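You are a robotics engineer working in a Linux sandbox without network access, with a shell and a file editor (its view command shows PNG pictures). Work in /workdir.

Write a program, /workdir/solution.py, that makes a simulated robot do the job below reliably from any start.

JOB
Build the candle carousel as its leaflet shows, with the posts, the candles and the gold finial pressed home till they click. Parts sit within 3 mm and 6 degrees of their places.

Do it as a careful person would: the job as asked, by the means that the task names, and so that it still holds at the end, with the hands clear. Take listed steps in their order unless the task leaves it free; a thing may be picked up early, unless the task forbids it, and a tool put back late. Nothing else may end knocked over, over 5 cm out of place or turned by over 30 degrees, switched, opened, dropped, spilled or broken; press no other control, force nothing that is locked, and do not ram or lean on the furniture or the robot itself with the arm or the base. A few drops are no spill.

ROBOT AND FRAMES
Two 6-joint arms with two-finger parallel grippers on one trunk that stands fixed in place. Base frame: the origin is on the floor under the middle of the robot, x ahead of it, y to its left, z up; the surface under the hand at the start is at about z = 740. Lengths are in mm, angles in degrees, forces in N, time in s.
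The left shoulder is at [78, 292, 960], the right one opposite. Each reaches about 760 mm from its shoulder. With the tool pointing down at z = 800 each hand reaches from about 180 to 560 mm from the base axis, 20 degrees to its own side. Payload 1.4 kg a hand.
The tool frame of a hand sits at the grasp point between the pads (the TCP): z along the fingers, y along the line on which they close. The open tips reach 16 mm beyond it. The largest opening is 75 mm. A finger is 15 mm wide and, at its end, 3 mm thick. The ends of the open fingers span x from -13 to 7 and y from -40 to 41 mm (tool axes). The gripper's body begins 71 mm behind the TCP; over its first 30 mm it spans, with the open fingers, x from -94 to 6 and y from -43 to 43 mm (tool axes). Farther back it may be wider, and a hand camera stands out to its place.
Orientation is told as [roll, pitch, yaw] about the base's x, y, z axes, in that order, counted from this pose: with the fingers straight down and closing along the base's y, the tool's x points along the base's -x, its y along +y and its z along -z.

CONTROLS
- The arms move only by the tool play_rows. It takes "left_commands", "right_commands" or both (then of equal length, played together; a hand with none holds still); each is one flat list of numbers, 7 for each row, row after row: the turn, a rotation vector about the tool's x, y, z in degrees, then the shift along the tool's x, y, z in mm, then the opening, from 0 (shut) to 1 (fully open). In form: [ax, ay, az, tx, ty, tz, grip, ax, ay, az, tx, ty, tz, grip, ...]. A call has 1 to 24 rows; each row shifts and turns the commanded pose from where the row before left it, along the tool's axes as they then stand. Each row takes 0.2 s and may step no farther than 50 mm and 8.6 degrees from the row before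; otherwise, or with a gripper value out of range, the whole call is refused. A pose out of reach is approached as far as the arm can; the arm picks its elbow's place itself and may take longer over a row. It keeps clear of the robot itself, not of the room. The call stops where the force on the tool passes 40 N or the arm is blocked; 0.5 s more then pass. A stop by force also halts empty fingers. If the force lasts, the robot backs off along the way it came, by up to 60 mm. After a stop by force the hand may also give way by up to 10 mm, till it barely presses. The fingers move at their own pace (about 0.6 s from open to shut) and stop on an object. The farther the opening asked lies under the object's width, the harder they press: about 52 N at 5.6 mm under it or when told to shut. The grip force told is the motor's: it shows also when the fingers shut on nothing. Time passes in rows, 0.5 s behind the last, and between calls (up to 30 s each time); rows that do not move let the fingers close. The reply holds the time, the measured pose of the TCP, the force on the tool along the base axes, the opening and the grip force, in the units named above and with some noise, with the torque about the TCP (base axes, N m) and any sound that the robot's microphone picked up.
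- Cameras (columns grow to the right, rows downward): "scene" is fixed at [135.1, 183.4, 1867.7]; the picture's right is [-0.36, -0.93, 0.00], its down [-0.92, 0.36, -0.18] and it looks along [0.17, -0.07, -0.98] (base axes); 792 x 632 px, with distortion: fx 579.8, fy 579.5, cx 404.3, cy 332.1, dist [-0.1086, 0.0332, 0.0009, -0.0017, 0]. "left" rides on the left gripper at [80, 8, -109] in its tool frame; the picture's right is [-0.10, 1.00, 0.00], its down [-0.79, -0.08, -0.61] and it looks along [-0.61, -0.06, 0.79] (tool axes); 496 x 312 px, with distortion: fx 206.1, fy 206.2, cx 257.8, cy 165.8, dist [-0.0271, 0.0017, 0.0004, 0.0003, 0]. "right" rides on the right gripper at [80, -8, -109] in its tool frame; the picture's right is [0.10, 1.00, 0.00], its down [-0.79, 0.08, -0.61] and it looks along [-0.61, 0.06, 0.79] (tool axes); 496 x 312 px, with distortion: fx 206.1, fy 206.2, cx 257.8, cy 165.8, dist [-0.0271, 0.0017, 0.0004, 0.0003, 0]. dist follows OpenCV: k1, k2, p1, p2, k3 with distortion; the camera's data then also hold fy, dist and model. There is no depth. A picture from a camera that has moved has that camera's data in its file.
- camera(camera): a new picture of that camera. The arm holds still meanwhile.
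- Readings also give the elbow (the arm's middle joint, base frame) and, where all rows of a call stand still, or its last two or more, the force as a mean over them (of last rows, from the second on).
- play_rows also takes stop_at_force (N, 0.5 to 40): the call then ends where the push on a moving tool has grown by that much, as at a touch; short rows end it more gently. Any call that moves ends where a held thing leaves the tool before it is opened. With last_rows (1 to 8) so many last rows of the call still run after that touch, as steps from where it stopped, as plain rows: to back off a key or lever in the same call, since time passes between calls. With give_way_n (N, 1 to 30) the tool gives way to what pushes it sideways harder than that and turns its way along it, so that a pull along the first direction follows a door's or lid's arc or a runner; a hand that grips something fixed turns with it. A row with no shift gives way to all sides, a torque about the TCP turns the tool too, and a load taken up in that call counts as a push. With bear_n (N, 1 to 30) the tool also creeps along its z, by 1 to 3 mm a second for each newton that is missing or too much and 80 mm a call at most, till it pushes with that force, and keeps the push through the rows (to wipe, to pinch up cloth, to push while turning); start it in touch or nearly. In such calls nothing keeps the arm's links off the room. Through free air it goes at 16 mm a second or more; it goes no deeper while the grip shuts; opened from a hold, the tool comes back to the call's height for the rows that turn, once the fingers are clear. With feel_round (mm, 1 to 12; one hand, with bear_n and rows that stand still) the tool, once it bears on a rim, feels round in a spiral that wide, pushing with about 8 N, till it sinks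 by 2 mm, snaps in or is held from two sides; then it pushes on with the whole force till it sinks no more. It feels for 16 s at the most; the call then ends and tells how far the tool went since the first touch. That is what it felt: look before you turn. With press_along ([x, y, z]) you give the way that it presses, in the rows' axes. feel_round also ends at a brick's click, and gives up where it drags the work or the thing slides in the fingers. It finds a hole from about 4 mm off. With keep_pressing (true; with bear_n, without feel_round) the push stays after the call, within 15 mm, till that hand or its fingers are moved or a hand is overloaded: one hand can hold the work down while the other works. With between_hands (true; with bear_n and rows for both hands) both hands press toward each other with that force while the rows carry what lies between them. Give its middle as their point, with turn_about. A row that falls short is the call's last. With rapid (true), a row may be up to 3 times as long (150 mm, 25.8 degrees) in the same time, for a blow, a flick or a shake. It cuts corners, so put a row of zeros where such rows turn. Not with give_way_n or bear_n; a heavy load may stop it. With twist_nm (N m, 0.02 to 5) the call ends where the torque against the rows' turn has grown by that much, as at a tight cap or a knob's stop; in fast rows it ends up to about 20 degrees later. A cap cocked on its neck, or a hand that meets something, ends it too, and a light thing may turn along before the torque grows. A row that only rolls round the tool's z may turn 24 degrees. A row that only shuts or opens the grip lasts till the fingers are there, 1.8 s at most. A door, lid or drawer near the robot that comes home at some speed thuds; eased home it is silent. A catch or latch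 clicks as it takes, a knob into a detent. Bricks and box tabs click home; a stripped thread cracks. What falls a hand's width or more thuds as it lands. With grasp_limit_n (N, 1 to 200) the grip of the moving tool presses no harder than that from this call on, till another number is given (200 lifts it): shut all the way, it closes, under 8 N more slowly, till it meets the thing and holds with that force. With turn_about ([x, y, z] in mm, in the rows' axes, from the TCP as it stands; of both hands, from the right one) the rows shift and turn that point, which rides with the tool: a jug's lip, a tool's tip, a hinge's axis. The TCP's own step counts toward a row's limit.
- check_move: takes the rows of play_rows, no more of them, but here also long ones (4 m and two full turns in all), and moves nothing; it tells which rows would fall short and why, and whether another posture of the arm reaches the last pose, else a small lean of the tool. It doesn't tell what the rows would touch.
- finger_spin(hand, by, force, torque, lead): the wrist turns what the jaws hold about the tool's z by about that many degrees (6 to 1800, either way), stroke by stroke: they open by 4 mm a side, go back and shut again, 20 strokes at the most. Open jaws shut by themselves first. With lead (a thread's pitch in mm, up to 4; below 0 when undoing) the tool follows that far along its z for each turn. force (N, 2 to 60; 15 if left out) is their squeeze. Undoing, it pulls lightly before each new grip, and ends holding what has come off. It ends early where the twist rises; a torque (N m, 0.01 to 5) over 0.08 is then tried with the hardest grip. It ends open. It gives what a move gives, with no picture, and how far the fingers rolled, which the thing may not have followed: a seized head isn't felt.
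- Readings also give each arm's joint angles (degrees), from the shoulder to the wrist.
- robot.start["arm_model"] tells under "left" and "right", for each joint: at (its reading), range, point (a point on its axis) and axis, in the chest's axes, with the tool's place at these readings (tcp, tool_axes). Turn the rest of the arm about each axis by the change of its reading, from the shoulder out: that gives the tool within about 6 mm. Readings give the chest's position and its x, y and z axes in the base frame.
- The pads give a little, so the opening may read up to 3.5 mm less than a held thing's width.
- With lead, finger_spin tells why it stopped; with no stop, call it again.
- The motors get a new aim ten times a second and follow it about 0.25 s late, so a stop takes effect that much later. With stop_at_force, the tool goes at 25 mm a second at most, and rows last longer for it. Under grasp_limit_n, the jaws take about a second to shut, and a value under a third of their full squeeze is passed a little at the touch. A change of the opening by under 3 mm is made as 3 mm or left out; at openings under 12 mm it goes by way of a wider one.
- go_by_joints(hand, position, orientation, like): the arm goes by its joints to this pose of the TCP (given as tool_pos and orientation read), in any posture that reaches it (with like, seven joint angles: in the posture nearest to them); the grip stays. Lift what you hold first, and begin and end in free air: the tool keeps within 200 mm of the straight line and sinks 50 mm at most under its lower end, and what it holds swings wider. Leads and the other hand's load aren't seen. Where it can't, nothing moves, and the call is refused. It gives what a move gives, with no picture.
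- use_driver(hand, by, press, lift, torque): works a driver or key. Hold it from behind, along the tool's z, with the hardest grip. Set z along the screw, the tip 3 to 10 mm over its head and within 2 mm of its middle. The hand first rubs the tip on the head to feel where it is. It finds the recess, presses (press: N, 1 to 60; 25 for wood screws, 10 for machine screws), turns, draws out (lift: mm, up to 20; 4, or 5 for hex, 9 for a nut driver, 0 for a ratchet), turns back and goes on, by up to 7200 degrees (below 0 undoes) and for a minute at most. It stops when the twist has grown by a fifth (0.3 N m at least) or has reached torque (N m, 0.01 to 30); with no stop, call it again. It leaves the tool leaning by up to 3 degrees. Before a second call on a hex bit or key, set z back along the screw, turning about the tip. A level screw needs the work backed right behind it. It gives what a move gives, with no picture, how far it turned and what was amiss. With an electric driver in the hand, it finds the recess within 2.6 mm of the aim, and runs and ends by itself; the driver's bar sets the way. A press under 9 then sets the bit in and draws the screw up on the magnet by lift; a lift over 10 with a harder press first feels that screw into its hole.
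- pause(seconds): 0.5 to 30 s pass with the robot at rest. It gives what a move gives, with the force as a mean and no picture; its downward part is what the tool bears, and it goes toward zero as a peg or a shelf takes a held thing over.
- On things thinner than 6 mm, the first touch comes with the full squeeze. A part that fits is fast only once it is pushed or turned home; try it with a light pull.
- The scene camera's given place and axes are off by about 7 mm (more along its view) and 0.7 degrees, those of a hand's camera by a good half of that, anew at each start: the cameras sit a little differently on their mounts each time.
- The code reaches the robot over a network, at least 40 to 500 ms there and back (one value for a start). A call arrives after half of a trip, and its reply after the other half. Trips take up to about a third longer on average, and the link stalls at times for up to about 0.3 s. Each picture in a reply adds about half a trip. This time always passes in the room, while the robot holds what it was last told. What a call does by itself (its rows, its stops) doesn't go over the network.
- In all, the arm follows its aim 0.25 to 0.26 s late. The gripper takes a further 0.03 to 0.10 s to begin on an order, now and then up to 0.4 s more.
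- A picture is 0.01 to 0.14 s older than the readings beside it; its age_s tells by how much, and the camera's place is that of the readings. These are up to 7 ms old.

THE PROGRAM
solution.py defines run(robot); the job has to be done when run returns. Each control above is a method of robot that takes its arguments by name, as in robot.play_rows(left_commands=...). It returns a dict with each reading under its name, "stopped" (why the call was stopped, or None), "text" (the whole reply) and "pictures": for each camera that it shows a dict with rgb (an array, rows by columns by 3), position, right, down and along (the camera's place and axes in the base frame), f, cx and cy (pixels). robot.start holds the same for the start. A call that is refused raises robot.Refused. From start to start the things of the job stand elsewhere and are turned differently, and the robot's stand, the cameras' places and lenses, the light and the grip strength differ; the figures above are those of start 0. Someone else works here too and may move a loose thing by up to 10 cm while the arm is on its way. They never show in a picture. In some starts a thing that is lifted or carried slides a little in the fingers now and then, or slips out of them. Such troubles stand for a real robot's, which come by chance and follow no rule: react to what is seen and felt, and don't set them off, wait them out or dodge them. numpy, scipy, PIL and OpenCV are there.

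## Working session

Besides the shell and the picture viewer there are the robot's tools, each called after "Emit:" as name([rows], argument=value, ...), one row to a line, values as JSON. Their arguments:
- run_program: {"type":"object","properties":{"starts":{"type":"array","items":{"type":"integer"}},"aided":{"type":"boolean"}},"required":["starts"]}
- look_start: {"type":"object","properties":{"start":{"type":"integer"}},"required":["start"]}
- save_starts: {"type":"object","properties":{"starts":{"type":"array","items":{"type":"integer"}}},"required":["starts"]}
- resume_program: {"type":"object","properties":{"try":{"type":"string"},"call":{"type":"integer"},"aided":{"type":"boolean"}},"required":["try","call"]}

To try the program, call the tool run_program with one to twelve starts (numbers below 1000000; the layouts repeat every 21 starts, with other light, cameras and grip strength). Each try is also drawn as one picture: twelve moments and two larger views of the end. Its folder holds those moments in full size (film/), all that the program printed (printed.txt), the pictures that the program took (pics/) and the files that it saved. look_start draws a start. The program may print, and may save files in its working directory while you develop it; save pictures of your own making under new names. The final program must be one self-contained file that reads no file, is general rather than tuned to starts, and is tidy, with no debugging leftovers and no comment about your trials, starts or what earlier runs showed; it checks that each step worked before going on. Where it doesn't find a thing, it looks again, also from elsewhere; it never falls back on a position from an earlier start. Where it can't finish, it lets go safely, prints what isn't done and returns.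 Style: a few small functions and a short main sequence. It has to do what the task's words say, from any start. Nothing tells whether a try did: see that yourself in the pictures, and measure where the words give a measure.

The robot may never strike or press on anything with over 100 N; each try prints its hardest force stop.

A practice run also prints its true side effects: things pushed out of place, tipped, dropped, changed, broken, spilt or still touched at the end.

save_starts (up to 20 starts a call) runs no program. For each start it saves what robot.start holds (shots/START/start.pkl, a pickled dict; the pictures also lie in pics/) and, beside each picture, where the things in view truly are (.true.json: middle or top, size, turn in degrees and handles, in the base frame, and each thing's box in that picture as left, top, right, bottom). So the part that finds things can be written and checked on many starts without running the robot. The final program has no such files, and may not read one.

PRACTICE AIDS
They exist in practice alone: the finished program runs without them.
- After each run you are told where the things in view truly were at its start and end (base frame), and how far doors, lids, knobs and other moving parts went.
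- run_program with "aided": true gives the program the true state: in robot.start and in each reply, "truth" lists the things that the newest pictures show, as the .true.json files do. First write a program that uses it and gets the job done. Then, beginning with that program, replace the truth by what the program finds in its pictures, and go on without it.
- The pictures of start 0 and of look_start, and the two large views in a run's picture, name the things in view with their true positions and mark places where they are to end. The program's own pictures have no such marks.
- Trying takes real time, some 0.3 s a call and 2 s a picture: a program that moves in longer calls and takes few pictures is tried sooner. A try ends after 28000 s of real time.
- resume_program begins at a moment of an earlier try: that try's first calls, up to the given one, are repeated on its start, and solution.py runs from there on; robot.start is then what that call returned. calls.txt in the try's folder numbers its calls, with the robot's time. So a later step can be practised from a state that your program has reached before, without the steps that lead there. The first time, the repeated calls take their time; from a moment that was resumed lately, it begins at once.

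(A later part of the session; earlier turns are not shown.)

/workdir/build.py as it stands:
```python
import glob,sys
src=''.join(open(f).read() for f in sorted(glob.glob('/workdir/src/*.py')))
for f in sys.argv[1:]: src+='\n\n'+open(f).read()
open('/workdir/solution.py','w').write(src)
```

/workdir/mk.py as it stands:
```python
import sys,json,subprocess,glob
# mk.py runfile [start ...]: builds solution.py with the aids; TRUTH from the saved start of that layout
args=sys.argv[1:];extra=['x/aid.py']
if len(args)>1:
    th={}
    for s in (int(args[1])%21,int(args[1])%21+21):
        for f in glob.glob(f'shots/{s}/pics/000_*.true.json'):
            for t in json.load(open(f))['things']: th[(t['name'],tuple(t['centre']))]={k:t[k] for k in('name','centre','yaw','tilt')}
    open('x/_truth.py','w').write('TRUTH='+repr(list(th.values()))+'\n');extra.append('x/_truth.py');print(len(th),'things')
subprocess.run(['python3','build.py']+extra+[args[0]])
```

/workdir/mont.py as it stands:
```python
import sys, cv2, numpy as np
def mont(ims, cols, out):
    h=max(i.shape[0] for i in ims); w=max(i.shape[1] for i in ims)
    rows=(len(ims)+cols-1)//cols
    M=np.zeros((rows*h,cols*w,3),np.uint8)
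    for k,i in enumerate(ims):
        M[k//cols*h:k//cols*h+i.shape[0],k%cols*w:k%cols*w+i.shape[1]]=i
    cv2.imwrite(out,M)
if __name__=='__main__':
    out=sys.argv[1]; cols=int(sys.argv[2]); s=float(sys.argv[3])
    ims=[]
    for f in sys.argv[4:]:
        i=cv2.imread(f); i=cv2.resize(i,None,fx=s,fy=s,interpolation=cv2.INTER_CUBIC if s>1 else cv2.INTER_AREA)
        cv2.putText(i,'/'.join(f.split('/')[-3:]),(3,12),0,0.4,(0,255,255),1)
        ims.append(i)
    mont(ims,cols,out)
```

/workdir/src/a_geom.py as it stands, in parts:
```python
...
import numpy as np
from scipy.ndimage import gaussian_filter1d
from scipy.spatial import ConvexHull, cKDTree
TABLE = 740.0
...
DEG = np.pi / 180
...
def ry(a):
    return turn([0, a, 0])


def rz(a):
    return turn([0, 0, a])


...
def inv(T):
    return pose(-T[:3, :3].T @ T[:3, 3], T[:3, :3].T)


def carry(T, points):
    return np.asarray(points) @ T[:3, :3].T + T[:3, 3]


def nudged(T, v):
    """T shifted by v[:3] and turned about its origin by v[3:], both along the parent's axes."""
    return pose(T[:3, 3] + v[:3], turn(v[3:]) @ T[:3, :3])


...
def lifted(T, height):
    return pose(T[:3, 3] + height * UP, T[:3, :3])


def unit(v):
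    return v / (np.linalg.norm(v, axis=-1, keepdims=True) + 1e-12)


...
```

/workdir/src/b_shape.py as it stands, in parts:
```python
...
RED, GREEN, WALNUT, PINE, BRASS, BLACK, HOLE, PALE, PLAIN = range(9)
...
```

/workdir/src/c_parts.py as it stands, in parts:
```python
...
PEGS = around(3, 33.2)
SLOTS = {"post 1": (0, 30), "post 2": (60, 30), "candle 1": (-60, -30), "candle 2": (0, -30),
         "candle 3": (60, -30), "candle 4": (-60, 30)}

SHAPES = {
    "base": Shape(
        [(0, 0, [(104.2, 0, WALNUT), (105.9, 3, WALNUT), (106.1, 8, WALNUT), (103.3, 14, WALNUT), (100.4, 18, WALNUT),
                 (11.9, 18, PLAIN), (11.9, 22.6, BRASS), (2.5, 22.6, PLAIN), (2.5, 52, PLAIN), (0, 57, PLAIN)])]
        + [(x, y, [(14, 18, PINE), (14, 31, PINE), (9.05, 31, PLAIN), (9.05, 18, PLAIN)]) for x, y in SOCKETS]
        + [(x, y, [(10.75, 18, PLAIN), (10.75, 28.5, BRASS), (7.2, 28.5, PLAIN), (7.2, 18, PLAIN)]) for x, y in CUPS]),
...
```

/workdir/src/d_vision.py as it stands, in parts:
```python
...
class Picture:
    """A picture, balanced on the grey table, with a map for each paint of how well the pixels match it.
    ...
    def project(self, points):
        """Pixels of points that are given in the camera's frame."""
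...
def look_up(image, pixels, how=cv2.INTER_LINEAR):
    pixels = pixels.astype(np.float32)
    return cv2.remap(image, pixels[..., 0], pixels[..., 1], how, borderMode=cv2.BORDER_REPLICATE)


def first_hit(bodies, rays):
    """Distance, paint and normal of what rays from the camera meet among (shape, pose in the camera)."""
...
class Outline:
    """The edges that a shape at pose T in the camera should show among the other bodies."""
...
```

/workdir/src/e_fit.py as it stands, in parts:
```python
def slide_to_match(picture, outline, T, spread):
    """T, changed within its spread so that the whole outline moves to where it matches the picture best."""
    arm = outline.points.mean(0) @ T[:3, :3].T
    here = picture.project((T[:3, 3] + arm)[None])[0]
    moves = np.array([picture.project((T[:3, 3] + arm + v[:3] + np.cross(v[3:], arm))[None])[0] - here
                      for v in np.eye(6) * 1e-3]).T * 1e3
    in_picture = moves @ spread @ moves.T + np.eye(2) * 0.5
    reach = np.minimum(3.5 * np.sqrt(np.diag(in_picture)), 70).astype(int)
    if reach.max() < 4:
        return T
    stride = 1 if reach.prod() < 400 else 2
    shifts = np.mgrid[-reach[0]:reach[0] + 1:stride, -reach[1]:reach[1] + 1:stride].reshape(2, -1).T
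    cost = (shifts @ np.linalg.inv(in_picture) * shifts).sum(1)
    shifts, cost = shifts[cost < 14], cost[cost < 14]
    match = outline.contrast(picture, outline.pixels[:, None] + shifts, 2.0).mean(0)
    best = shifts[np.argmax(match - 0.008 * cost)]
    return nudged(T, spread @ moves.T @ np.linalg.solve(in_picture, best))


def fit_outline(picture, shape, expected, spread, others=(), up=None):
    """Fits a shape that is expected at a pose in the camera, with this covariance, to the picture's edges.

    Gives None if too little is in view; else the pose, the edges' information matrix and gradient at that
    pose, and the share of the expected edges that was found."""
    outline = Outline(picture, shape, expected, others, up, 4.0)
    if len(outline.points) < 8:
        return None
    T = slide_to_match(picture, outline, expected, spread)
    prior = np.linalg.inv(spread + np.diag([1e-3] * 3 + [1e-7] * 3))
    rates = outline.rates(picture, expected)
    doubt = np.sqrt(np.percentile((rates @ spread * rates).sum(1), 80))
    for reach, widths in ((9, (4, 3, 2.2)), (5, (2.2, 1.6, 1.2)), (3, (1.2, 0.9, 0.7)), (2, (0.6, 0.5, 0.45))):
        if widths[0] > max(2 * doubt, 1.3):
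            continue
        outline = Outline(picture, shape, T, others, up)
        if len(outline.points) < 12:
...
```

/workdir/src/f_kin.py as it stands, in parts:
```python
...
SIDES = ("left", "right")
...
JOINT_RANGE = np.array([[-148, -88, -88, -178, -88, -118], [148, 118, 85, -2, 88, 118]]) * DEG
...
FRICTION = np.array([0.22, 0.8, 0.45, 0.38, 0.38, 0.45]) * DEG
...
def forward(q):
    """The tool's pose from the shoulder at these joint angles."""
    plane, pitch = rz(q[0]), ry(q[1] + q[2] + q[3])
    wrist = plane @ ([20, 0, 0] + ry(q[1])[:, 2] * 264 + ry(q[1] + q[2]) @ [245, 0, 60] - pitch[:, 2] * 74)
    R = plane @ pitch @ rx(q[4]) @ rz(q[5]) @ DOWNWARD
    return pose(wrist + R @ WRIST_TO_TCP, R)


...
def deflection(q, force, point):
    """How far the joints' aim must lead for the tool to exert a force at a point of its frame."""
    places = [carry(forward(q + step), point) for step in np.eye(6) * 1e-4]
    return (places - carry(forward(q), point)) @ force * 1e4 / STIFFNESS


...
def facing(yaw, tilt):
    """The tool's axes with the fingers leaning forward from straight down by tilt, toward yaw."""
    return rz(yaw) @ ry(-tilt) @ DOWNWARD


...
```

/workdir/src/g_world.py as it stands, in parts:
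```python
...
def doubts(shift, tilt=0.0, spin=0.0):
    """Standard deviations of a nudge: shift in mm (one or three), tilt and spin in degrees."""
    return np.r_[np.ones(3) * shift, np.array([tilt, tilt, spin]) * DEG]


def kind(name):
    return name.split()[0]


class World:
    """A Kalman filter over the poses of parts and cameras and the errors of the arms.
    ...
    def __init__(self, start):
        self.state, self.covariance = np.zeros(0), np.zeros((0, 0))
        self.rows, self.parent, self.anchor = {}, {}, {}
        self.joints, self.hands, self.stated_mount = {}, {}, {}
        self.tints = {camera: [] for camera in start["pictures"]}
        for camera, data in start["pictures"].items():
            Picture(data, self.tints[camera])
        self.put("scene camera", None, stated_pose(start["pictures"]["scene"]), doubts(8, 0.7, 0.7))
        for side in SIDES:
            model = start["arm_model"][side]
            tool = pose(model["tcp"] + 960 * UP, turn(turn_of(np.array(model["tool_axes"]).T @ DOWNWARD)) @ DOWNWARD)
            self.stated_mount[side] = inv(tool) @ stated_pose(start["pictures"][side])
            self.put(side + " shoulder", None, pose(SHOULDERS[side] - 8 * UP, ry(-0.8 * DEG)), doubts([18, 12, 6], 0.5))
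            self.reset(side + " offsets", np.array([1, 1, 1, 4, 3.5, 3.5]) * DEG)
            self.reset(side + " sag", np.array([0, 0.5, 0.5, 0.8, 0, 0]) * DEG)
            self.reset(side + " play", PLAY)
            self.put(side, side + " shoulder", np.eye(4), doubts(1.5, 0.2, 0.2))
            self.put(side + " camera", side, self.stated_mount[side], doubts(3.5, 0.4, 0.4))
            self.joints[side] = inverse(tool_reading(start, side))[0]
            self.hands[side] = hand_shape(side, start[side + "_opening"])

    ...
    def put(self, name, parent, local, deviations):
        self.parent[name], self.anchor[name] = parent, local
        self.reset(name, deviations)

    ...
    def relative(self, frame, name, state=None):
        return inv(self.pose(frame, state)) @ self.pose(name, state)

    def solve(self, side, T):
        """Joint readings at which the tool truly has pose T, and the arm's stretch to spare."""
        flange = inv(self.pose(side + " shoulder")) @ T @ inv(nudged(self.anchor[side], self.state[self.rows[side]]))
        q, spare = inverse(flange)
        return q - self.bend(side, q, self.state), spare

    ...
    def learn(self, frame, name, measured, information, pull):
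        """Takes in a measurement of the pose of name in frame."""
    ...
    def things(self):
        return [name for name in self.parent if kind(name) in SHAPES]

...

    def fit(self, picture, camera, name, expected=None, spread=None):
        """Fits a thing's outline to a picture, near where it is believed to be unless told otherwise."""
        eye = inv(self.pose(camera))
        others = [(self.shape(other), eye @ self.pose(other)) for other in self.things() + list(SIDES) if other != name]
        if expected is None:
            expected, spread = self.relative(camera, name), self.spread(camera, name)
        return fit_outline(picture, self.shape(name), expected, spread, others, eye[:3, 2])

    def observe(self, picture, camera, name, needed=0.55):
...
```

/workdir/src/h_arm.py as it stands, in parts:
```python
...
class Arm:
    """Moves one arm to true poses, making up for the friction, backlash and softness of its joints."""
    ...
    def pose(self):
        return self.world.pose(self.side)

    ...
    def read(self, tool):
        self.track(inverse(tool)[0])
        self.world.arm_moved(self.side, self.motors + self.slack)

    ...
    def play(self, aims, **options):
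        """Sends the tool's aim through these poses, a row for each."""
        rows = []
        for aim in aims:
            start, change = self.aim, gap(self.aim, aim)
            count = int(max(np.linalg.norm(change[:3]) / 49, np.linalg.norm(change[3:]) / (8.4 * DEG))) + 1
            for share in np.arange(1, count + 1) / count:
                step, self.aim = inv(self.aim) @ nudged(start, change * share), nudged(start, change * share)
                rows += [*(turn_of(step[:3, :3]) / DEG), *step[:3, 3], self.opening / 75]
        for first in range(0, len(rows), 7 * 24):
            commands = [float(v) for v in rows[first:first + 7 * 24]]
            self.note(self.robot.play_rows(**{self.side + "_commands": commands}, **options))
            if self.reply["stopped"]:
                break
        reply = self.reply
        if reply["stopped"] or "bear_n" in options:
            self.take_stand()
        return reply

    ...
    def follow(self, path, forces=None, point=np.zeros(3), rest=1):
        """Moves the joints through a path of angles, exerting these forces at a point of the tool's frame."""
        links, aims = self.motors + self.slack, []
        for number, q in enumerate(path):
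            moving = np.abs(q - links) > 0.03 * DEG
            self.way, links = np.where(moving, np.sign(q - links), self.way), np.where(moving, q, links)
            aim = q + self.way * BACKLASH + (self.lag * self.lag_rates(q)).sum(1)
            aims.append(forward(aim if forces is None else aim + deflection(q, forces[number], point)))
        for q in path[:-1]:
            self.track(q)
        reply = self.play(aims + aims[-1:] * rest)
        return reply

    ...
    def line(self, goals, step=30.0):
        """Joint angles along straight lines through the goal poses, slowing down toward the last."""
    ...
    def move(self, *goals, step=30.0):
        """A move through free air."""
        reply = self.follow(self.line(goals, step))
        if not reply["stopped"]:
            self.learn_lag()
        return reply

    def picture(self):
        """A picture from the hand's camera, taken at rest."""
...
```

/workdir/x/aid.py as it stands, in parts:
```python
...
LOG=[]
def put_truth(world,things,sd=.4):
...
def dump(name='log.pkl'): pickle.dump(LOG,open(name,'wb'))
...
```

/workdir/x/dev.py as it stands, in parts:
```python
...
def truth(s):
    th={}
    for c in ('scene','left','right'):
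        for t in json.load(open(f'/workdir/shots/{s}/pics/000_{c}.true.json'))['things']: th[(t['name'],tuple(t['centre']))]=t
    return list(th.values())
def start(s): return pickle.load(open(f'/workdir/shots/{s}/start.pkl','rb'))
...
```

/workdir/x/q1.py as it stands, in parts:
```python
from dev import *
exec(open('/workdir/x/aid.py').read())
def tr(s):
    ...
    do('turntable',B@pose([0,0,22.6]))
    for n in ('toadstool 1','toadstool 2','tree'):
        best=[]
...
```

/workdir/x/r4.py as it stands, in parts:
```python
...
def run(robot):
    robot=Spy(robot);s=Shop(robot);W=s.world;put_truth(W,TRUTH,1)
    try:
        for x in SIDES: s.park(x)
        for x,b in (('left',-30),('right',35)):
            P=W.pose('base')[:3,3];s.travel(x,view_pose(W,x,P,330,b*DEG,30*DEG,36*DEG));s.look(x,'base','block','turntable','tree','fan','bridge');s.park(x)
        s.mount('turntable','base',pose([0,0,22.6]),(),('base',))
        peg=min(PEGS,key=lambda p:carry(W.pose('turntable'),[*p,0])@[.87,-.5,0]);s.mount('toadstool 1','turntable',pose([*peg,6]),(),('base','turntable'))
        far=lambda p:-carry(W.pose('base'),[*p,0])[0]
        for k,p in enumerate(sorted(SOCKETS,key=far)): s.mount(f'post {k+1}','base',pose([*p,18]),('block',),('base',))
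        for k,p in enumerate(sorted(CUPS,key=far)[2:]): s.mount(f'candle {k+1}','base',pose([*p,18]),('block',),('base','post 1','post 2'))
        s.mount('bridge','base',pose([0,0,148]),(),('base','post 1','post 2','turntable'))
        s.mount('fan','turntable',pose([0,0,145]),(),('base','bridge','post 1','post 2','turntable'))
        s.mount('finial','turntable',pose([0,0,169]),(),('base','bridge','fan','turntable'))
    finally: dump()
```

View /workdir/start0/pics/000_scene.png

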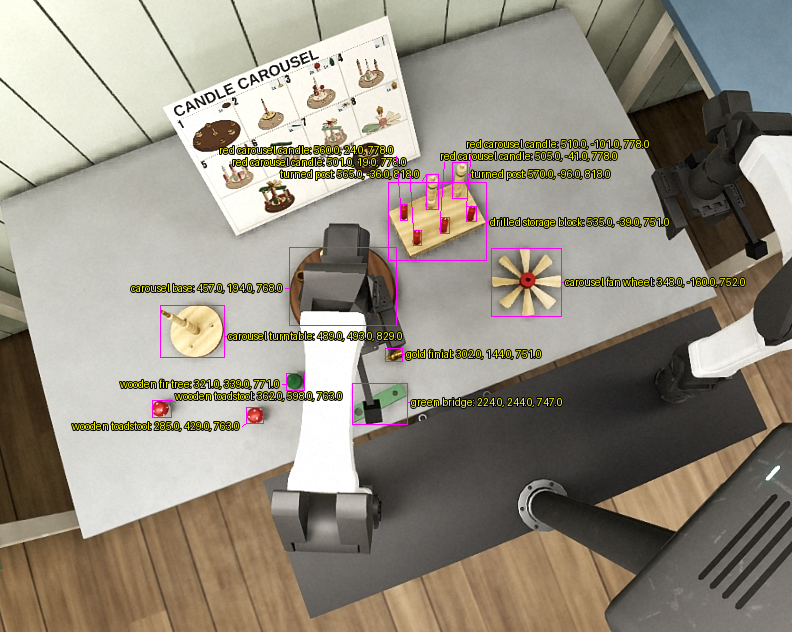

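```bash
cd /workdir && python3 - <<'E'
s=open('src/h_arm.py').read()
s=s.replace('''            if self.reply["stopped"]:
                break
        reply = self.reply
        if reply["stopped"] or "bear_n" in options:
''','''            astray = self.reply["stopped"] or "out of reach" in self.reply["text"]
            if astray:
                break
        reply = self.reply
        if astray or "bear_n" in options:
''')
s=s.replace('''            aims.append(forward(aim if forces is None else aim + deflection(q, forces[number], point)))
''','''            if forces is not None:
                aim = aim + deflection(q, forces[number], point)
            aims.append(forward(np.clip(aim, JOINT_RANGE[0] + DEG, JOINT_RANGE[1] - DEG)))
''')
open('src/h_arm.py','w').write(s)
E
cat > x/r5.py <<'E'
def run(robot):
    W=World(robot.start);a=Arm(robot,W,'left');rng=np.random.default_rng(0)
    T=pose([470,60,900],facing(-30*DEG,40*DEG));a.move(lifted(a.pose(),20),lifted(T,40),T);q0=a.motors.copy()
    def go(tag,qs):
        r=a.play([forward(q) for q in qs]);LOG.append((tag,np.array(qs),a.motors.copy(),r['t'],r['left_tool_pos'],r['left_contact_force']))
    try:
        go('init',[q0]*2)
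        st=np.array([.04,.09,.06,.06,.06,.06])*DEG
        for k in list(range(1,21))+list(range(19,-21,-1))+list(range(-19,1)): go('A',[q0+k*st])
        for rep in (1,2):
            for k in range(10):
                c=q0+rng.normal(size=6)*.4*DEG
                go(f'B{rep}',[c+FRICTION*amp*(-1)**i for i,amp in enumerate(np.linspace(2,.6,10)) for _ in range(rep)]+[c,c])
        for n in (4,12):
            for k in range(10):
                c=q0+rng.normal(size=6)*.4*DEG
                go(f'C{n}',[c-FRICTION*2.2-.8*DEG]*3+[c-(FRICTION*2.2+.8*DEG)*(1-i/n)**1.5 for i in range(1,n+1)]+[c])
    finally: dump()
E
python3 mk.py x/r5.py
```

```text
(no output)
```

Emit:
run_program(starts=[2,23])

```text
start 2: the program ran to its end; ended at 214 s after 123 calls; force stops 0; side effects: none; picture: runs/012_start2/film.png
truly, at the start (base frame, mm): carousel base middle [489.0, 36.0, 768.0], turned -93.0 degrees; carousel turntable middle [562.0, 237.0, 829.0], turned -68.0 degrees; wooden fir tree middle [382.0, 192.0, 771.0], turned -48.0 degrees; wooden toadstool middle [385.0, 447.0, 763.0], turned -74.0 degrees; wooden toadstool middle [597.0, 373.0, 763.0], turned 144.0 degrees; green bridge middle [306.0, 27.0, 747.0], turned 107.0 degrees; carousel fan wheel middle [372.0, -201.0, 752.0], turned -33.0 degrees; turned post middle [596.0, -223.0, 818.0], turned -82.0 degrees; turned post middle [605.0, -282.0, 818.0], turned -82.0 degrees; red carousel candle middle [528.0, -172.0, 778.0], turned -82.0 degrees; red carousel candle middle [537.0, -232.0, 778.0], turned -82.0 degrees; red carousel candle middle [546.0, -291.0, 778.0], turned -82.0 degrees; red carousel candle middle [588.0, -164.0, 778.0], turned -82.0 degrees; gold finial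 middle [311.0, 339.0, 751.0], turned 166.0 degrees
truly, at the end (base frame, mm): carousel base middle [489.0, 36.0, 768.0], turned -93.0 degrees; carousel turntable middle [562.0, 237.0, 829.0], turned -68.0 degrees; wooden fir tree middle [382.0, 192.0, 771.0], turned -48.0 degrees; wooden toadstool middle [385.0, 447.0, 763.0], turned -74.0 degrees; wooden toadstool middle [597.0, 373.0, 763.0], turned 144.0 degrees; green bridge middle [306.0, 27.0, 747.0], turned 107.0 degrees; carousel fan wheel middle [372.0, -201.0, 752.0], turned -33.0 degrees; turned post middle [596.0, -223.0, 818.0], turned -82.0 degrees; turned post middle [605.0, -282.0, 818.0], turned -82.0 degrees; red carousel candle middle [528.0, -172.0, 778.0], turned -82.0 degrees; red carousel candle middle [537.0, -232.0, 778.0], turned -82.0 degrees; red carousel candle middle [546.0, -291.0, 778.0], turned -82.0 degrees; red carousel candle middle [588.0, -164.0, 778.0], turned -82.0 degrees; gold finial middle [311.0, 339.0, 751.0], turned 166.0 degrees; carousel leaflet middle [772.0, 2.0, 873.0], turned -86.0 degrees; drilled storage block middle [567.0, -227.0, 751.0], turned -82.0 degrees

start 23: the program ran to its end; ended at 236 s after 123 calls; force stops 0; side effects: none; picture: runs/012_start23/film.png
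truly, at the start (base frame, mm): carousel base middle [489.0, 36.0, 768.0], turned -93.0 degrees; carousel turntable middle [562.0, 237.0, 829.0], turned -68.0 degrees; wooden fir tree middle [382.0, 192.0, 771.0], turned -48.0 degrees; wooden toadstool middle [385.0, 447.0, 763.0], turned -74.0 degrees; wooden toadstool middle [597.0, 373.0, 763.0], turned 144.0 degrees; green bridge middle [306.0, 27.0, 747.0], turned 107.0 degrees; carousel fan wheel middle [372.0, -201.0, 752.0], turned -33.0 degrees; turned post middle [596.0, -223.0, 818.0], turned -82.0 degrees; turned post middle [605.0, -282.0, 818.0], turned -82.0 degrees; red carousel candle middle [528.0, -172.0, 778.0], turned -82.0 degrees; red carousel candle middle [537.0, -232.0, 778.0], turned -82.0 degrees; red carousel candle middle [546.0, -291.0, 778.0], turned -82.0 degrees; red carousel candle middle [588.0, -164.0, 778.0], turned -82.0 degrees; gold finial middle [311.0, 339.0, 751.0], turned 166.0 degrees; drilled storage block middle [567.0, -227.0, 751.0], turned -82.0 degrees
truly, at the end (base frame, mm): carousel base middle [489.0, 36.0, 768.0], turned -93.0 degrees; carousel turntable middle [562.0, 237.0, 829.0], turned -68.0 degrees; wooden fir tree middle [382.0, 192.0, 771.0], turned -48.0 degrees; wooden toadstool middle [385.0, 447.0, 763.0], turned -74.0 degrees; wooden toadstool middle [597.0, 373.0, 763.0], turned 144.0 degrees; green bridge middle [306.0, 27.0, 747.0], turned 107.0 degrees; carousel fan wheel middle [372.0, -201.0, 752.0], turned -33.0 degrees; turned post middle [596.0, -223.0, 818.0], turned -82.0 degrees; turned post middle [605.0, -282.0, 818.0], turned -82.0 degrees; red carousel candle middle [528.0, -172.0, 778.0], turned -82.0 degrees; red carousel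 candle middle [537.0, -232.0, 778.0], turned -82.0 degrees; red carousel candle middle [546.0, -291.0, 778.0], turned -82.0 degrees; red carousel candle middle [588.0, -164.0, 778.0], turned -82.0 degrees; gold finial middle [311.0, 339.0, 751.0], turned 166.0 degrees; carousel leaflet middle [772.0, 2.0, 873.0], turned -86.0 degrees; drilled storage block middle [567.0, -227.0, 751.0], turned -82.0 degrees
```

```bash
cd /workdir && cat > x/h1.py <<'E'
exec(open('/workdir/x/dev.py').read())
for run in sys.argv[1:]:
    L=pickle.load(open(f'runs/{run}/log.pkl','rb'));q0=L[0][1][-1]
    A=[l for l in L if l[0]=='A'];aim=np.array([l[1][-1]-q0 for l in A])/DEG;m=np.array([l[2]-q0 for l in A])/DEG
    ims=[]
    for j in range(6):
        im=np.full((300,300,3),255,np.uint8);s=140/abs(aim[:,j]).max()
        cv2.line(im,(0,300),(300,0),(200,200,200));P=np.c_[150+s*aim[:,j],150-s*m[:,j]].astype(int)
        cv2.polylines(im,[P.reshape(-1,1,2)],False,(255,0,0));[cv2.circle(im,tuple(p),2,(0,0,255),-1) for p in P];cv2.putText(im,f'J{j+1} +-{abs(aim[:,j]).max():.1f}',(5,15),0,.5,(0,0,0));ims.append(im)
    cv2.imwrite(f'v/hy_{run}.png',np.vstack([np.hstack(ims[:3]),np.hstack(ims[3:])]))
    for tag in ('B1','B2','C4','C12'):
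        B=[l for l in L if l[0]==tag];e=np.array([l[2]-l[1][-1] for l in B])/DEG;p=np.array([forward(l[2])[:3,3]-forward(l[1][-1])[:3,3] for l in B])@rz(q0[0])
        print(run,tag,'mean',e.mean(0),'sd',e.std(0),'tcp mean',p.mean(0),'sd',p.std(0))
E
python3 x/h1.py 012_start2 012_start23; python3 -c "
import cv2,numpy as np
cv2.imwrite('v/hy.png',np.hstack([cv2.imread('v/hy_012_start2.png'),cv2.imread('v/hy_012_start23.png')]))"
```

```text
012_start2 B1 mean [-0.07  0.15  0.17 -0.12 -0.05 -0.04] sd [0.18 0.12 0.34 0.3  0.14 0.15] tcp mean [-0.61 -0.69 -1.99] sd [0.88 1.27 1.52]
012_start2 B2 mean [-0.01  0.03  0.21 -0.12 -0.14 -0.08] sd [0.1  0.17 0.26 0.24 0.11 0.12] tcp mean [-0.7  -0.4  -1.29] sd [1.19 0.74 1.42]
012_start2 C4 mean [-0.25 -0.86 -0.16 -0.67 -0.48 -0.47] sd [0.13 0.15 0.24 0.28 0.17 0.11] tcp mean [ 4.1  -3.11  9.29] sd [1.16 0.8  1.13]
012_start2 C12 mean [-0.2  -0.78  0.11 -0.72 -0.49 -0.48] sd [0.08 0.12 0.18 0.17 0.16 0.12] tcp mean [ 2.83 -2.72  7.05] sd [1.07 0.56 1.23]
012_start23 B1 mean [-0.01  0.21 -0.01 -0.02 -0.01  0.06] sd [0.14 0.11 0.4  0.31 0.12 0.13] tcp mean [-0.08 -0.15 -1.56] sd [1.41 0.95 1.6 ]
012_start23 B2 mean [ 0.06  0.18  0.05 -0.17 -0.12 -0.03] sd [0.1  0.32 0.26 0.15 0.1  0.12] tcp mean [ 0.15  0.17 -1.42] sd [0.96 0.7  1.64]
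012_start23 C4 mean [-0.23 -0.74 -0.32 -0.45 -0.45 -0.48] sd [0.07 0.16 0.25 0.26 0.06 0.15] tcp mean [ 4.   -2.89  8.79] sd [0.61 0.55 1.37]
012_start23 C12 mean [-0.14 -0.67 -0.28 -0.61 -0.43 -0.48] sd [0.09 0.12 0.16 0.14 0.1  0.09] tcp mean [ 4.33 -2.01  8.29] sd [0.39 0.71 0.7 ]
```

View /workdir/v/hy.png

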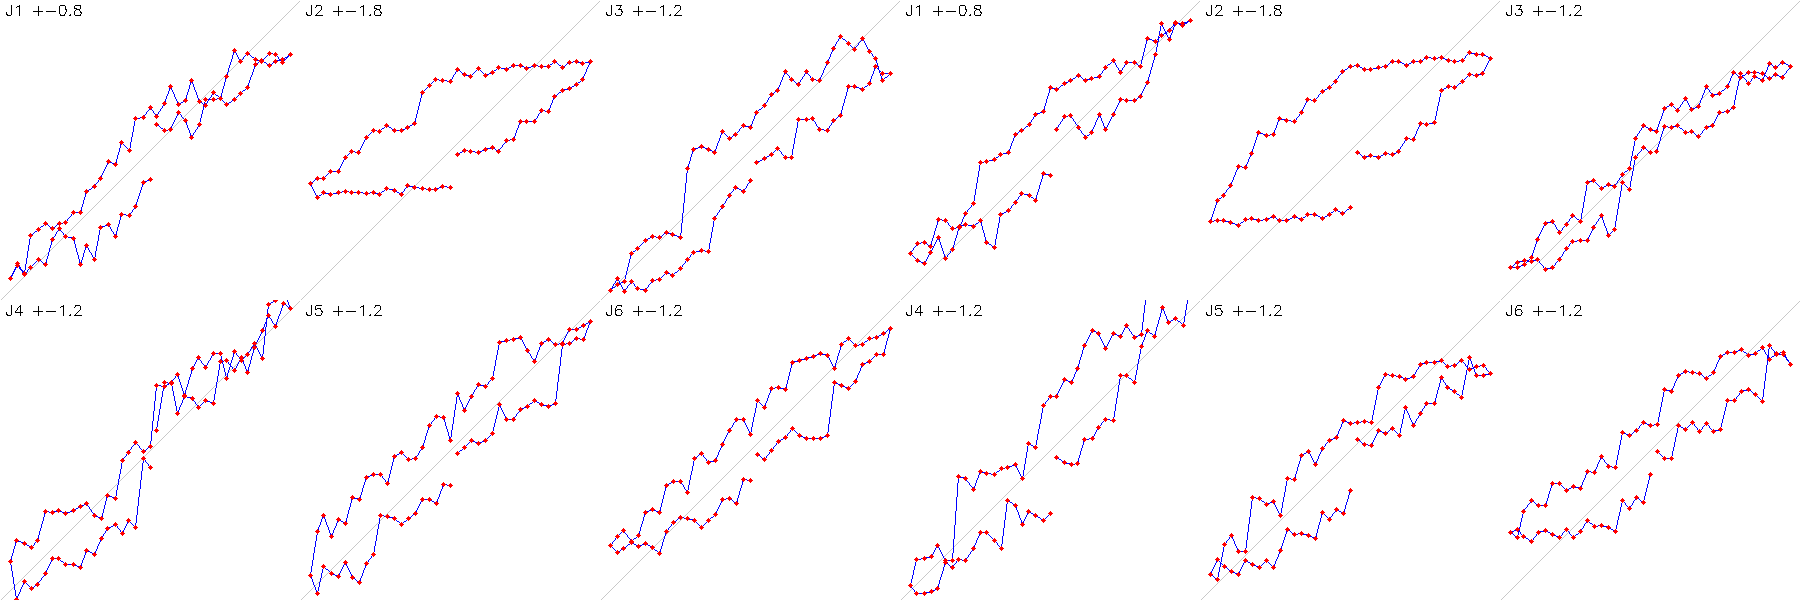

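```bash
cd /workdir
cat > src/k_find.py <<'E'


# ---------------------------------------------------------------- finding things

# How a thing shows from afar: its main paint, the height of that patch on its axis and its size; after how many
# degrees it looks the same when upright; and the tilts at which it can rest.
Patch = namedtuple("Patch", "paint height size period tilts")
PATCHES = {
    "base": Patch(WALNUT, 16, 55, 180, (0,)),
    "block": Patch(PINE, 20, 45, 180, (0,)),
    "fan": Patch(PINE, 8, 42, 45, (0,)),
    "turntable": Patch(PINE, 8, 30, 0, (0, 106)),
    "bridge": Patch(GREEN, 10, 50, 180, (0,)),
    "post": Patch(PINE, 66, 35, 0, (90,)),
    "candle": Patch(RED, 32, 16, 0, (90,)),
    "toadstool": Patch(RED, 36, 10, 0, (0, 77)),
    "tree": Patch(GREEN, 30, 11, 0, (0, 95)),
    "finial": Patch(BRASS, 14, 8, 0, (84, 0)),
}
FIELD = np.mgrid[150:701:4, -640:721:4].transpose(1, 2, 0)


def resting(name, tilt, yaw, place, floor=TABLE):
    """The pose of a thing that rests on a level surface, with its patch over place."""
    R = rz(yaw) @ ry(tilt * DEG)
    foot = np.r_[place[:2] - PATCHES[kind(name)].height * R[:2, 2], floor - (SHAPES[kind(name)].extent @ R[2]).min()]
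    return pose(foot, R)


def unexplained_patches(world, picture, camera, name):
    """Places where the picture shows a thing's paint but nothing else is known to be, the strongest first."""
    patch, eye = PATCHES[kind(name)], inv(world.pose(camera))
    height = resting(name, patch.tilts[0], 0, np.zeros(2)) @ [0, 0, patch.height, 1]
    spots = np.dstack([FIELD, np.full(FIELD.shape[:2], height[2])])
    seen = carry(eye, spots.reshape(-1, 3))
    pixels = picture.project(seen)
    paint = look_up(picture.paints[patch.paint], pixels.reshape(FIELD.shape)).ravel()
    paint *= picture.inside(pixels) & (seen[:, 2] > 0.4 * np.linalg.norm(seen, axis=1))
    painted, hidden = np.flatnonzero(paint > 0.05), np.zeros(len(paint), np.uint8)
    hidden[painted] = first_hit(world.bodies(camera, name), unit(seen[painted]))[1] >= 0
    paint = paint.reshape(spots.shape[:2]) * (1 - cv2.dilate(hidden.reshape(spots.shape[:2]), np.ones((3, 3))))
    near, wide = (gaussian_filter(paint, size / 4, mode="constant") for size in (patch.size, 2 * patch.size))
    strength = near - wide
    peaks = (strength == maximum_filter(strength, 7)) & (strength > 0.04)
    return spots[peaks][np.argsort(-strength[peaks])[:4]]


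def guesses(world, picture, camera, name):
    """Where a thing might be, as (parent, pose in it, deviations)."""
    patch, eye = PATCHES[kind(name)], world.pose(camera)[:3, 3]
    if kind(name) in ("post", "candle") and "block" in world.parent:
        for slot in SLOTS:
            if not world.occupied("block", slot, name):
                yield "block", pose([*slot, 5]), doubts([0.7, 0.7, 0.4], 1)
    for spot in unexplained_patches(world, picture, camera, name):
        for tilt in patch.tilts:
            period = 360 if tilt else patch.period
            for yaw in np.arange(0, max(period, 1), 15) * DEG:
                level = (resting(name, tilt, 0, spot) @ [0, 0, patch.height, 1])[2]
                place = eye + (spot - eye) * (level - eye[2]) / (spot[2] - eye[2])
                spread = 3 + patch.size / 7
                yield None, resting(name, tilt, yaw, place), doubts([spread, spread, 0.4], 2 * bool(tilt) + 0.1, 6 * bool(period))


def likeness(picture, shape, T, others):
    """How well a shape at pose T in the camera is filled with its paints, and how colourless it is round it."""
    corners = picture.project(carry(T, shape.skin))
    low, high = np.maximum(corners.min(0) - 6, 0).astype(int), np.minimum(corners.max(0) + 6, picture.size - 1).astype(int)
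    stride = 1 + int((high - low).max()) // 90
    rows, columns = np.mgrid[low[1]:high[1] + 1:stride, low[0]:high[0] + 1:stride]
    rays = picture.rays(np.c_[columns.ravel(), rows.ravel()])
    far, paint, _ = (v.reshape(*rows.shape, -1)[..., 0] for v in first_hit([(shape, T)], rays))
    other = first_hit(others, rays)[0].reshape(rows.shape)
    inside = (far < other) & (paint < BLACK)
    distance = cv2.distanceTransform(np.uint8((paint < 0) & np.isinf(other)), cv2.DIST_L2, 3) * stride
    ring = (distance > 1.9) & (cv2.distanceTransform(np.uint8(paint < 0), cv2.DIST_L2, 3) * stride < 5 + stride)
    filled = picture.paints[paint[inside], rows[inside], columns[inside]].sum() / (inside.sum() + 3)
    return filled, 1 - picture.paints[:BLACK, rows[ring], columns[ring]].max(0).sum() / (ring.sum() + 3)


def search(world, picture, camera, name):
    """The place in a picture where a thing fits best: (score, guess, fit), or None."""
    shape, others, eye = SHAPES[kind(name)], world.bodies(camera, name), inv(world.pose(camera))
    rough, results = [], []
    for parent, local, deviations in guesses(world, picture, camera, name):
        frame = eye @ world.pose(parent)
        axes = np.kron(np.eye(2), frame[:3, :3])
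        spread = axes * deviations ** 2 @ axes.T + (world.spread(camera, parent) if parent else 0)
        outline = Outline(picture, shape, frame @ local, others, eye[:3, 2], 4.0)
        if len(outline.points) >= 8:
            rough.append((slide_to_match(picture, outline, frame @ local, spread)[1], (parent, local, deviations),
                          frame @ local, spread))
    for _, guess, expected, spread in sorted(rough, key=lambda option: -option[0])[:5]:
        fit = fit_outline(picture, shape, expected, spread, others, eye[:3, 2])
        if fit:
            filled, alone = likeness(picture, shape, fit[0], others)
            results.append((fit[3] * filled * alone, guess, fit, (fit[3], filled, alone)))
    return max(results, key=lambda result: result[0], default=None)
E
python3 - <<'E'
import re
def sub(f,a,b):
    s=open(f).read();assert a in s,(f,a);open(f,'w').write(s.replace(a,b))
sub('src/a_geom.py','import gaussian_filter1d','import gaussian_filter, gaussian_filter1d, maximum_filter')
sub('src/c_parts.py','''SLOTS = {"post 1": (0, 30), "post 2": (60, 30), "candle 1": (-60, -30), "candle 2": (0, -30),
         "candle 3": (60, -30), "candle 4": (-60, 30)}''','SLOTS = [(x, y) for x in (-60, 0, 60) for y in (-30, 30)]')
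sub('src/e_fit.py','''    """T, changed within its spread so that the whole outline moves to where it matches the picture best."""''','''    """T, changed within its spread so that the whole outline matches the picture best; and how well it does."""''')
sub('src/e_fit.py','''    if reach.max() < 4:
        return T
''','')
sub('src/e_fit.py','''    return nudged(T, spread @ moves.T @ np.linalg.solve(in_picture, best))''','''    return nudged(T, spread @ moves.T @ np.linalg.solve(in_picture, best) * (reach.max() > 3)), match.max()''')
sub('src/e_fit.py','T = slide_to_match(picture, outline, expected, spread)','T = slide_to_match(picture, outline, expected, spread)[0]')
sub('src/g_world.py','''    def fit(self, picture, camera, name, expected=None, spread=None):
        """Fits a thing's outline to a picture, near where it is believed to be unless told otherwise."""
        eye = inv(self.pose(camera))
        others = [(self.shape(other), eye @ self.pose(other)) for other in self.things() + list(SIDES) if other != name]
        if expected is None:
            expected, spread = self.relative(camera, name), self.spread(camera, name)
        return fit_outline(picture, self.shape(name), expected, spread, others, eye[:3, 2])
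''','''    def occupied(self, parent, place, but=None):
        return any(self.parent[name] == parent and np.linalg.norm(self.anchor[name][:2, 3] - place) < 5
                   for name in self.things() if name != but)

    def bodies(self, camera, but):
        """The shapes of the hands and of all things but one, with their poses in a camera."""
        eye = inv(self.pose(camera))
        return [(self.shape(name), eye @ self.pose(name)) for name in self.things() + list(SIDES) if name != but]

    def fit(self, picture, camera, name):
        """Fits a thing's outline to a picture, near where it is believed to be."""
        return fit_outline(picture, self.shape(name), self.relative(camera, name), self.spread(camera, name),
                           self.bodies(camera, name), self.pose(camera)[2, :3])
''')
E
cat > x/d1.py <<'E'
exec(open('/workdir/x/dev.py').read());exec(open('/workdir/x/aid.py').read())
ALL=['base','block','fan','turntable','bridge','post 1','post 2','candle 1','candle 2','candle 3','candle 4','toadstool 1','toadstool 2','tree','finial']
def tr(s):
    th={}
    for k in (s%21,s%21+21):
        if k<40:
            for t in truth(k): th[(t['name'],tuple(t['centre']))]=t
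    return list(th.values())
for s in map(int,sys.argv[1:]):
    st=start(s);W=World(st);cam='scene camera';P=Picture(st['pictures']['scene'],W.tints['scene']);T=World(st);put_truth(T,tr(s));t0=time.time();out=[]
    for n in ALL:
        r=search(W,P,cam,n)
        if not r: out.append(f'{n[:4]} -');continue
        X=W.pose(cam)@r[2][0];c=[m for m in T.things() if kind(m)==kind(n)]
        d=min([np.linalg.norm(carry(X,W.shape(n).middle)-carry(T.pose(m),W.shape(n).middle)) for m in c],default=-1)
        a=''
        if n in('base','block','bridge','finial') and c:
            k=2 if n=='finial' else 0;v=X[:3,k]@T.pose(c[0])[:3,k];a=' a%.0f'%(np.arccos(np.clip(v if k else abs(v),-1,1))/DEG)
        out.append(f'{n[:4]} {r[0]:.2f}'+('(%.1f %.1f %.1f)'%r[3] if r[0]<.4 or d>35 else '')+(f' WRONG{d:.0f}' if d>35 else '')+a)
        if r[0]>.2: W.put(n,*r[1]);W.learn(cam,n,*r[2][:3])
    print(s,'%.0fs'%(time.time()-t0),' | '.join(out),flush=True)
E
(python3 x/d1.py 0 1 2 3 4 5 6 7 8 9 10 > /tmp/a.txt 2>&1 & python3 x/d1.py 11 12 13 14 15 16 17 18 19 20 22 > /tmp/b.txt 2>&1; wait); cat /tmp/a.txt /tmp/b.txt
```

```text
0 7s base 0.03(0.1 0.4 0.8) WRONG823 a62 | bloc 0.67 a0 | fan 0.72 | turn 0.46 | brid 0.03(0.2 0.1 0.9) WRONG75 a69 | post 0.54 | post 0.44 | cand 0.11(0.3 0.4 0.9) WRONG448 | cand 0.11(0.3 0.4 0.9) WRONG448 | cand 0.11(0.3 0.4 0.9) WRONG448 | cand 0.11(0.3 0.4 0.9) WRONG448 | toad 0.74 | toad 0.63 | tree 0.75 | fini 0.44 a160
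1 8s base 0.74 a0 | bloc 0.61 a0 | fan 0.72 | turn 0.51 | brid 0.95 a0 | post 0.59 | post 0.09(0.3 0.6 0.5) WRONG359 | cand 0.63 | cand 0.10(0.3 0.4 0.8) WRONG426 | cand 0.10(0.3 0.4 0.8) WRONG426 | cand 0.10(0.3 0.4 0.8) WRONG426 | toad 0.88 | toad 0.69 | tree 0.76 | fini 0.71 a3
2 7s base 0.41 a0 | bloc 0.64 a0 | fan 0.03(0.1 0.6 0.6) WRONG453 | turn 0.50 | brid 0.92 a0 | post 0.51 | post 0.38(0.4 0.9 1.0) | cand 0.12(0.3 0.4 0.8) WRONG535 | cand 0.12(0.3 0.4 0.8) WRONG535 | cand 0.12(0.3 0.4 0.8) WRONG535 | cand 0.12(0.3 0.4 0.8) WRONG535 | toad 0.67 | toad 0.65 | tree - | fini 0.47 a0
3 9s base 0.83 a0 | bloc 0.15(0.3 0.5 1.0) WRONG65 a6 | fan 0.57 | turn 0.72 | brid 0.96 a1 | post 0.15(0.3 0.8 0.6) WRONG110 | post 0.15(0.3 0.8 0.6) WRONG110 | cand 0.13(0.9 0.9 0.2) WRONG65 | cand 0.13(0.9 0.9 0.2) WRONG65 | cand 0.13(0.9 0.9 0.2) WRONG65 | cand 0.13(0.9 0.9 0.2) WRONG65 | toad 0.64 | toad 0.67 | tree 0.84 | fini 0.77 a1
4 8s base 0.02(0.1 0.2 0.9) WRONG89 a76 | bloc 0.65 a1 | fan 0.81 | turn 0.51 | brid 0.15(0.3 0.4 1.0) WRONG52 a1 | post 0.54 | post 0.50 | cand 0.10(0.3 0.4 0.9) WRONG438 | cand 0.10(0.3 0.4 0.9) WRONG438 | cand 0.10(0.3 0.4 0.9) WRONG438 | cand 0.10(0.3 0.4 0.9) WRONG438 | toad 0.75 | toad 0.09(0.3 0.3 1.0) | tree 0.91 | fini 0.44 a147
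5 7s base 0.02(0.1 0.3 0.8) WRONG621 a16 | bloc 0.64 a0 | fan 0.80 | turn 0.61 | brid 0.22(0.4 0.5 1.0) WRONG54 a0 | post 0.60(0.6 0.9 1.0) WRONG70 | post 0.44 | cand 0.12(0.4 0.4 0.8) WRONG446 | cand 0.12(0.4 0.4 0.8) WRONG446 | cand 0.12(0.4 0.4 0.8) WRONG446 | cand 0.12(0.4 0.4 0.8) WRONG446 | toad 0.77 | toad 0.70 | tree 0.95 | fini 0.70 a2
6 7s base 0.66 a0 | bloc 0.57 a0 | fan 0.65 | turn 0.40(0.5 0.9 1.0) WRONG38 | brid 0.90(1.0 0.9 1.0) WRONG38 a0 | post 0.50(0.7 0.9 0.8) WRONG40 | post 0.39(0.6 0.9 0.8) | cand 0.68(0.8 0.8 1.0) WRONG41 | cand 0.65 | cand 0.63(0.8 0.7 1.0) WRONG39 | cand 0.61 | toad 0.44 | toad 0.49 | tree 0.64(0.8 0.8 1.0) WRONG42 | fini 0.32(0.7 0.4 1.0) WRONG47 a84
7 7s base 0.37(0.5 0.8 1.0) a87 | bloc 0.63 a0 | fan 0.04(0.1 0.5 0.7) WRONG421 | turn 0.52 | brid 0.05(0.2 0.2 1.0) WRONG99 a1 | post 0.68 | post 0.65 | cand 0.46 | cand 0.04(0.3 0.5 0.3) WRONG167 | cand 0.04(0.3 0.5 0.3) WRONG167 | cand 0.04(0.3 0.5 0.3) WRONG167 | toad 0.70 | toad 0.66 | tree 0.82 | fini 0.47 a156
8 6s base 0.43 a13 | bloc 0.66 a1 | fan 0.77 | turn 0.03(0.1 0.5 0.6) WRONG921 | brid 0.82 a1 | post 0.50 | post 0.49 | cand 0.12(0.4 0.4 0.8) WRONG187 | cand 0.12(0.4 0.4 0.8) WRONG187 | cand 0.12(0.4 0.4 0.8) WRONG187 | cand 0.12(0.4 0.4 0.8) WRONG187 | toad 0.77 | toad 0.64 | tree - | fini 0.70 a2
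9 6s base 0.44 a0 | bloc 0.56 a0 | fan 0.05(0.1 0.7 0.6) WRONG533 | turn 0.53 | brid 0.81 a1 | post 0.54 | post 0.47 | cand 0.06(0.6 0.9 0.1) WRONG178 | cand 0.06(0.6 0.9 0.1) WRONG178 | cand 0.06(0.6 0.9 0.1) WRONG178 | cand 0.06(0.6 0.9 0.1) WRONG178 | toad 0.18(0.9 0.9 0.2) WRONG484 | toad 0.18(0.9 0.9 0.2) WRONG484 | tree 0.74 | fini 0.23(0.6 0.5 0.8) WRONG503 a2
10 7s base 0.02(0.1 0.3 1.0) WRONG85 a65 | bloc 0.58 a0 | fan 0.54 | turn 0.52 | brid 0.05(0.3 0.3 0.8) WRONG74 a0 | post 0.68 | post 0.62 | cand 0.65 | cand 0.66 | cand 0.60 | cand 0.10(0.3 0.4 0.8) WRONG379 | toad 0.86 | toad 0.84 | tree 0.94 | fini 0.80 a1
11 7s base 0.79 a0 | bloc 0.69 a1 | fan 0.74 | turn 0.04(0.2 0.4 0.6) WRONG258 | brid 0.91 a0 | post 0.53 | post 0.50 | cand 0.14(0.4 0.4 0.9) WRONG441 | cand 0.14(0.4 0.4 0.9) WRONG441 | cand 0.14(0.4 0.4 0.9) WRONG441 | cand 0.14(0.4 0.4 0.9) WRONG441 | toad 0.68 | toad 0.59 | tree - | fini 0.00(0.0 0.1 0.1) WRONG498 a84
12 7s base 0.04(0.1 0.3 1.0) WRONG103 a39 | bloc 0.65 | fan 0.75 | turn 0.53 | brid 0.07(0.2 0.4 1.0) WRONG91 a6 | post 0.53 | post 0.51 | cand 0.54 | cand 0.11(0.3 0.4 0.8) WRONG530 | cand 0.11(0.3 0.4 0.8) WRONG530 | cand 0.11(0.3 0.4 0.8) WRONG530 | toad 0.83 | toad 0.73 | tree 0.85 | fini 0.74 a2
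13 6s base 0.57 a0 | bloc 0.71 a1 | fan 0.69 | turn 0.47 | brid - | post 0.60 | post 0.50 | cand 0.10(0.3 0.4 0.8) WRONG616 | cand 0.10(0.3 0.4 0.8) WRONG616 | cand 0.10(0.3 0.4 0.8) WRONG616 | cand 0.10(0.3 0.4 0.8) WRONG616 | toad 0.83 | toad 0.68 | tree 0.80 | fini 0.72 a1
14 7s base 0.76 a0 | bloc 0.60 a0 | fan 0.63 | turn 0.02(0.1 0.4 0.4) WRONG964 | brid 0.92 a1 | post 0.49 | post 0.40(0.4 0.9 1.0) | cand 0.35(0.5 0.9 0.8) WRONG386 | cand 0.11(0.3 0.4 0.9) WRONG451 | cand 0.11(0.3 0.4 0.9) WRONG451 | cand 0.11(0.3 0.4 0.9) WRONG451 | toad 0.78 | toad 0.56 | tree 0.73 | fini 0.56 a163
15 8s base 0.37(0.4 0.9 1.0) WRONG39 a2 | bloc 0.44(0.7 0.8 0.9) WRONG58 a0 | fan 0.05(0.2 0.3 0.9) WRONG328 | turn 0.66(0.7 0.9 1.0) WRONG47 | brid 0.72(0.8 0.9 1.0) WRONG53 a1 | post 0.77(0.8 0.9 1.0) WRONG78 | post 0.75 | cand 0.89 | cand 0.82(0.9 0.9 1.0) WRONG71 | cand 0.78 | cand 0.78(0.9 0.9 1.0) WRONG71 | toad 0.68 | toad 0.65(0.8 0.8 1.0) WRONG45 | tree 0.82(0.9 0.9 1.0) WRONG45 | fini 0.76(1.0 0.8 1.0) WRONG48 a2
16 8s base 0.03(0.1 0.3 1.0) WRONG74 a72 | bloc 0.59 a1 | fan 0.03(0.1 0.5 0.6) WRONG496 | turn 0.52 | brid 0.94 a1 | post 0.66 | post 0.54 | cand 0.72 | cand 0.67 | cand 0.42(0.6 0.8 0.9) WRONG385 | cand 0.60 | toad 0.91 | toad 0.67 | tree 0.85 | fini 0.57 a1
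17 7s base 0.70 a0 | bloc 0.63 a1 | fan 0.03(0.1 0.4 0.8) WRONG588 | turn 0.26(0.5 0.6 1.0) | brid 0.75 a1 | post 0.38(0.4 0.9 1.0) | post 0.34(0.4 0.9 1.0) | cand 0.09(0.4 0.7 0.3) WRONG156 | cand 0.09(0.4 0.7 0.3) WRONG156 | cand 0.09(0.4 0.7 0.3) WRONG156 | cand 0.09(0.4 0.7 0.3) WRONG156 | toad 0.84 | toad 0.78 | tree 0.89 | fini 0.36(0.5 0.7 0.9) a84
18 8s base 0.76 a0 | bloc 0.19(0.4 0.6 0.8) WRONG783 a5 | fan 0.59 | turn 0.58 | brid 0.87 a0 | post 0.15(0.3 0.6 0.8) WRONG112 | post 0.15(0.3 0.6 0.8) WRONG112 | cand 0.45(1.0 0.9 0.5) WRONG62 | cand 0.22(0.5 0.7 0.7) WRONG309 | cand 0.51(0.7 0.7 1.0) WRONG314 | cand 0.08(0.2 0.4 0.8) WRONG624 | toad 0.65 | toad 0.03(0.3 0.2 0.6) WRONG204 | tree 0.75 | fini 0.76 a1
19 7s base 0.02(0.1 0.5 0.6) WRONG778 a6 | bloc 0.46 a1 | fan 0.61 | turn 0.49 | brid 0.43 a0 | post 0.70(0.7 1.0 1.0) WRONG76 | post 0.46 | cand 0.40(0.5 0.8 1.0) | cand 0.09(0.3 0.4 0.9) WRONG406 | cand 0.09(0.3 0.4 0.9) WRONG406 | cand 0.09(0.3 0.4 0.9) WRONG406 | toad 0.85 | toad 0.82 | tree 0.69 | fini 0.11(0.8 0.6 0.2) WRONG420 a43
20 7s base 0.02(0.1 0.4 0.7) WRONG764 a40 | bloc 0.66 a0 | fan 0.77 | turn 0.54 | brid 0.08(0.3 0.3 0.9) WRONG41 a0 | post 0.73 | post 0.59 | cand 0.56 | cand 0.12(0.3 0.5 0.8) WRONG591 | cand 0.12(0.3 0.5 0.8) WRONG591 | cand 0.12(0.3 0.5 0.8) WRONG591 | toad 0.77 | toad 0.67 | tree 0.90 | fini 0.66 a3
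22 6s base 0.03(0.1 0.3 0.9) WRONG105 a86 | bloc 0.41 a1 | fan 0.50 | turn 0.06(0.2 0.4 0.9) WRONG621 | brid 0.93 a0 | post 0.34(0.5 0.6 1.0) WRONG109 | post 0.26(0.6 0.9 0.5) WRONG430 | cand 0.60 | cand 0.58 | cand 0.55 | cand 0.51 | toad 0.62(0.8 0.8 1.0) WRONG40 | toad 0.01(0.2 0.1 0.7) WRONG122 | tree 0.63 | fini 0.64 a10
```

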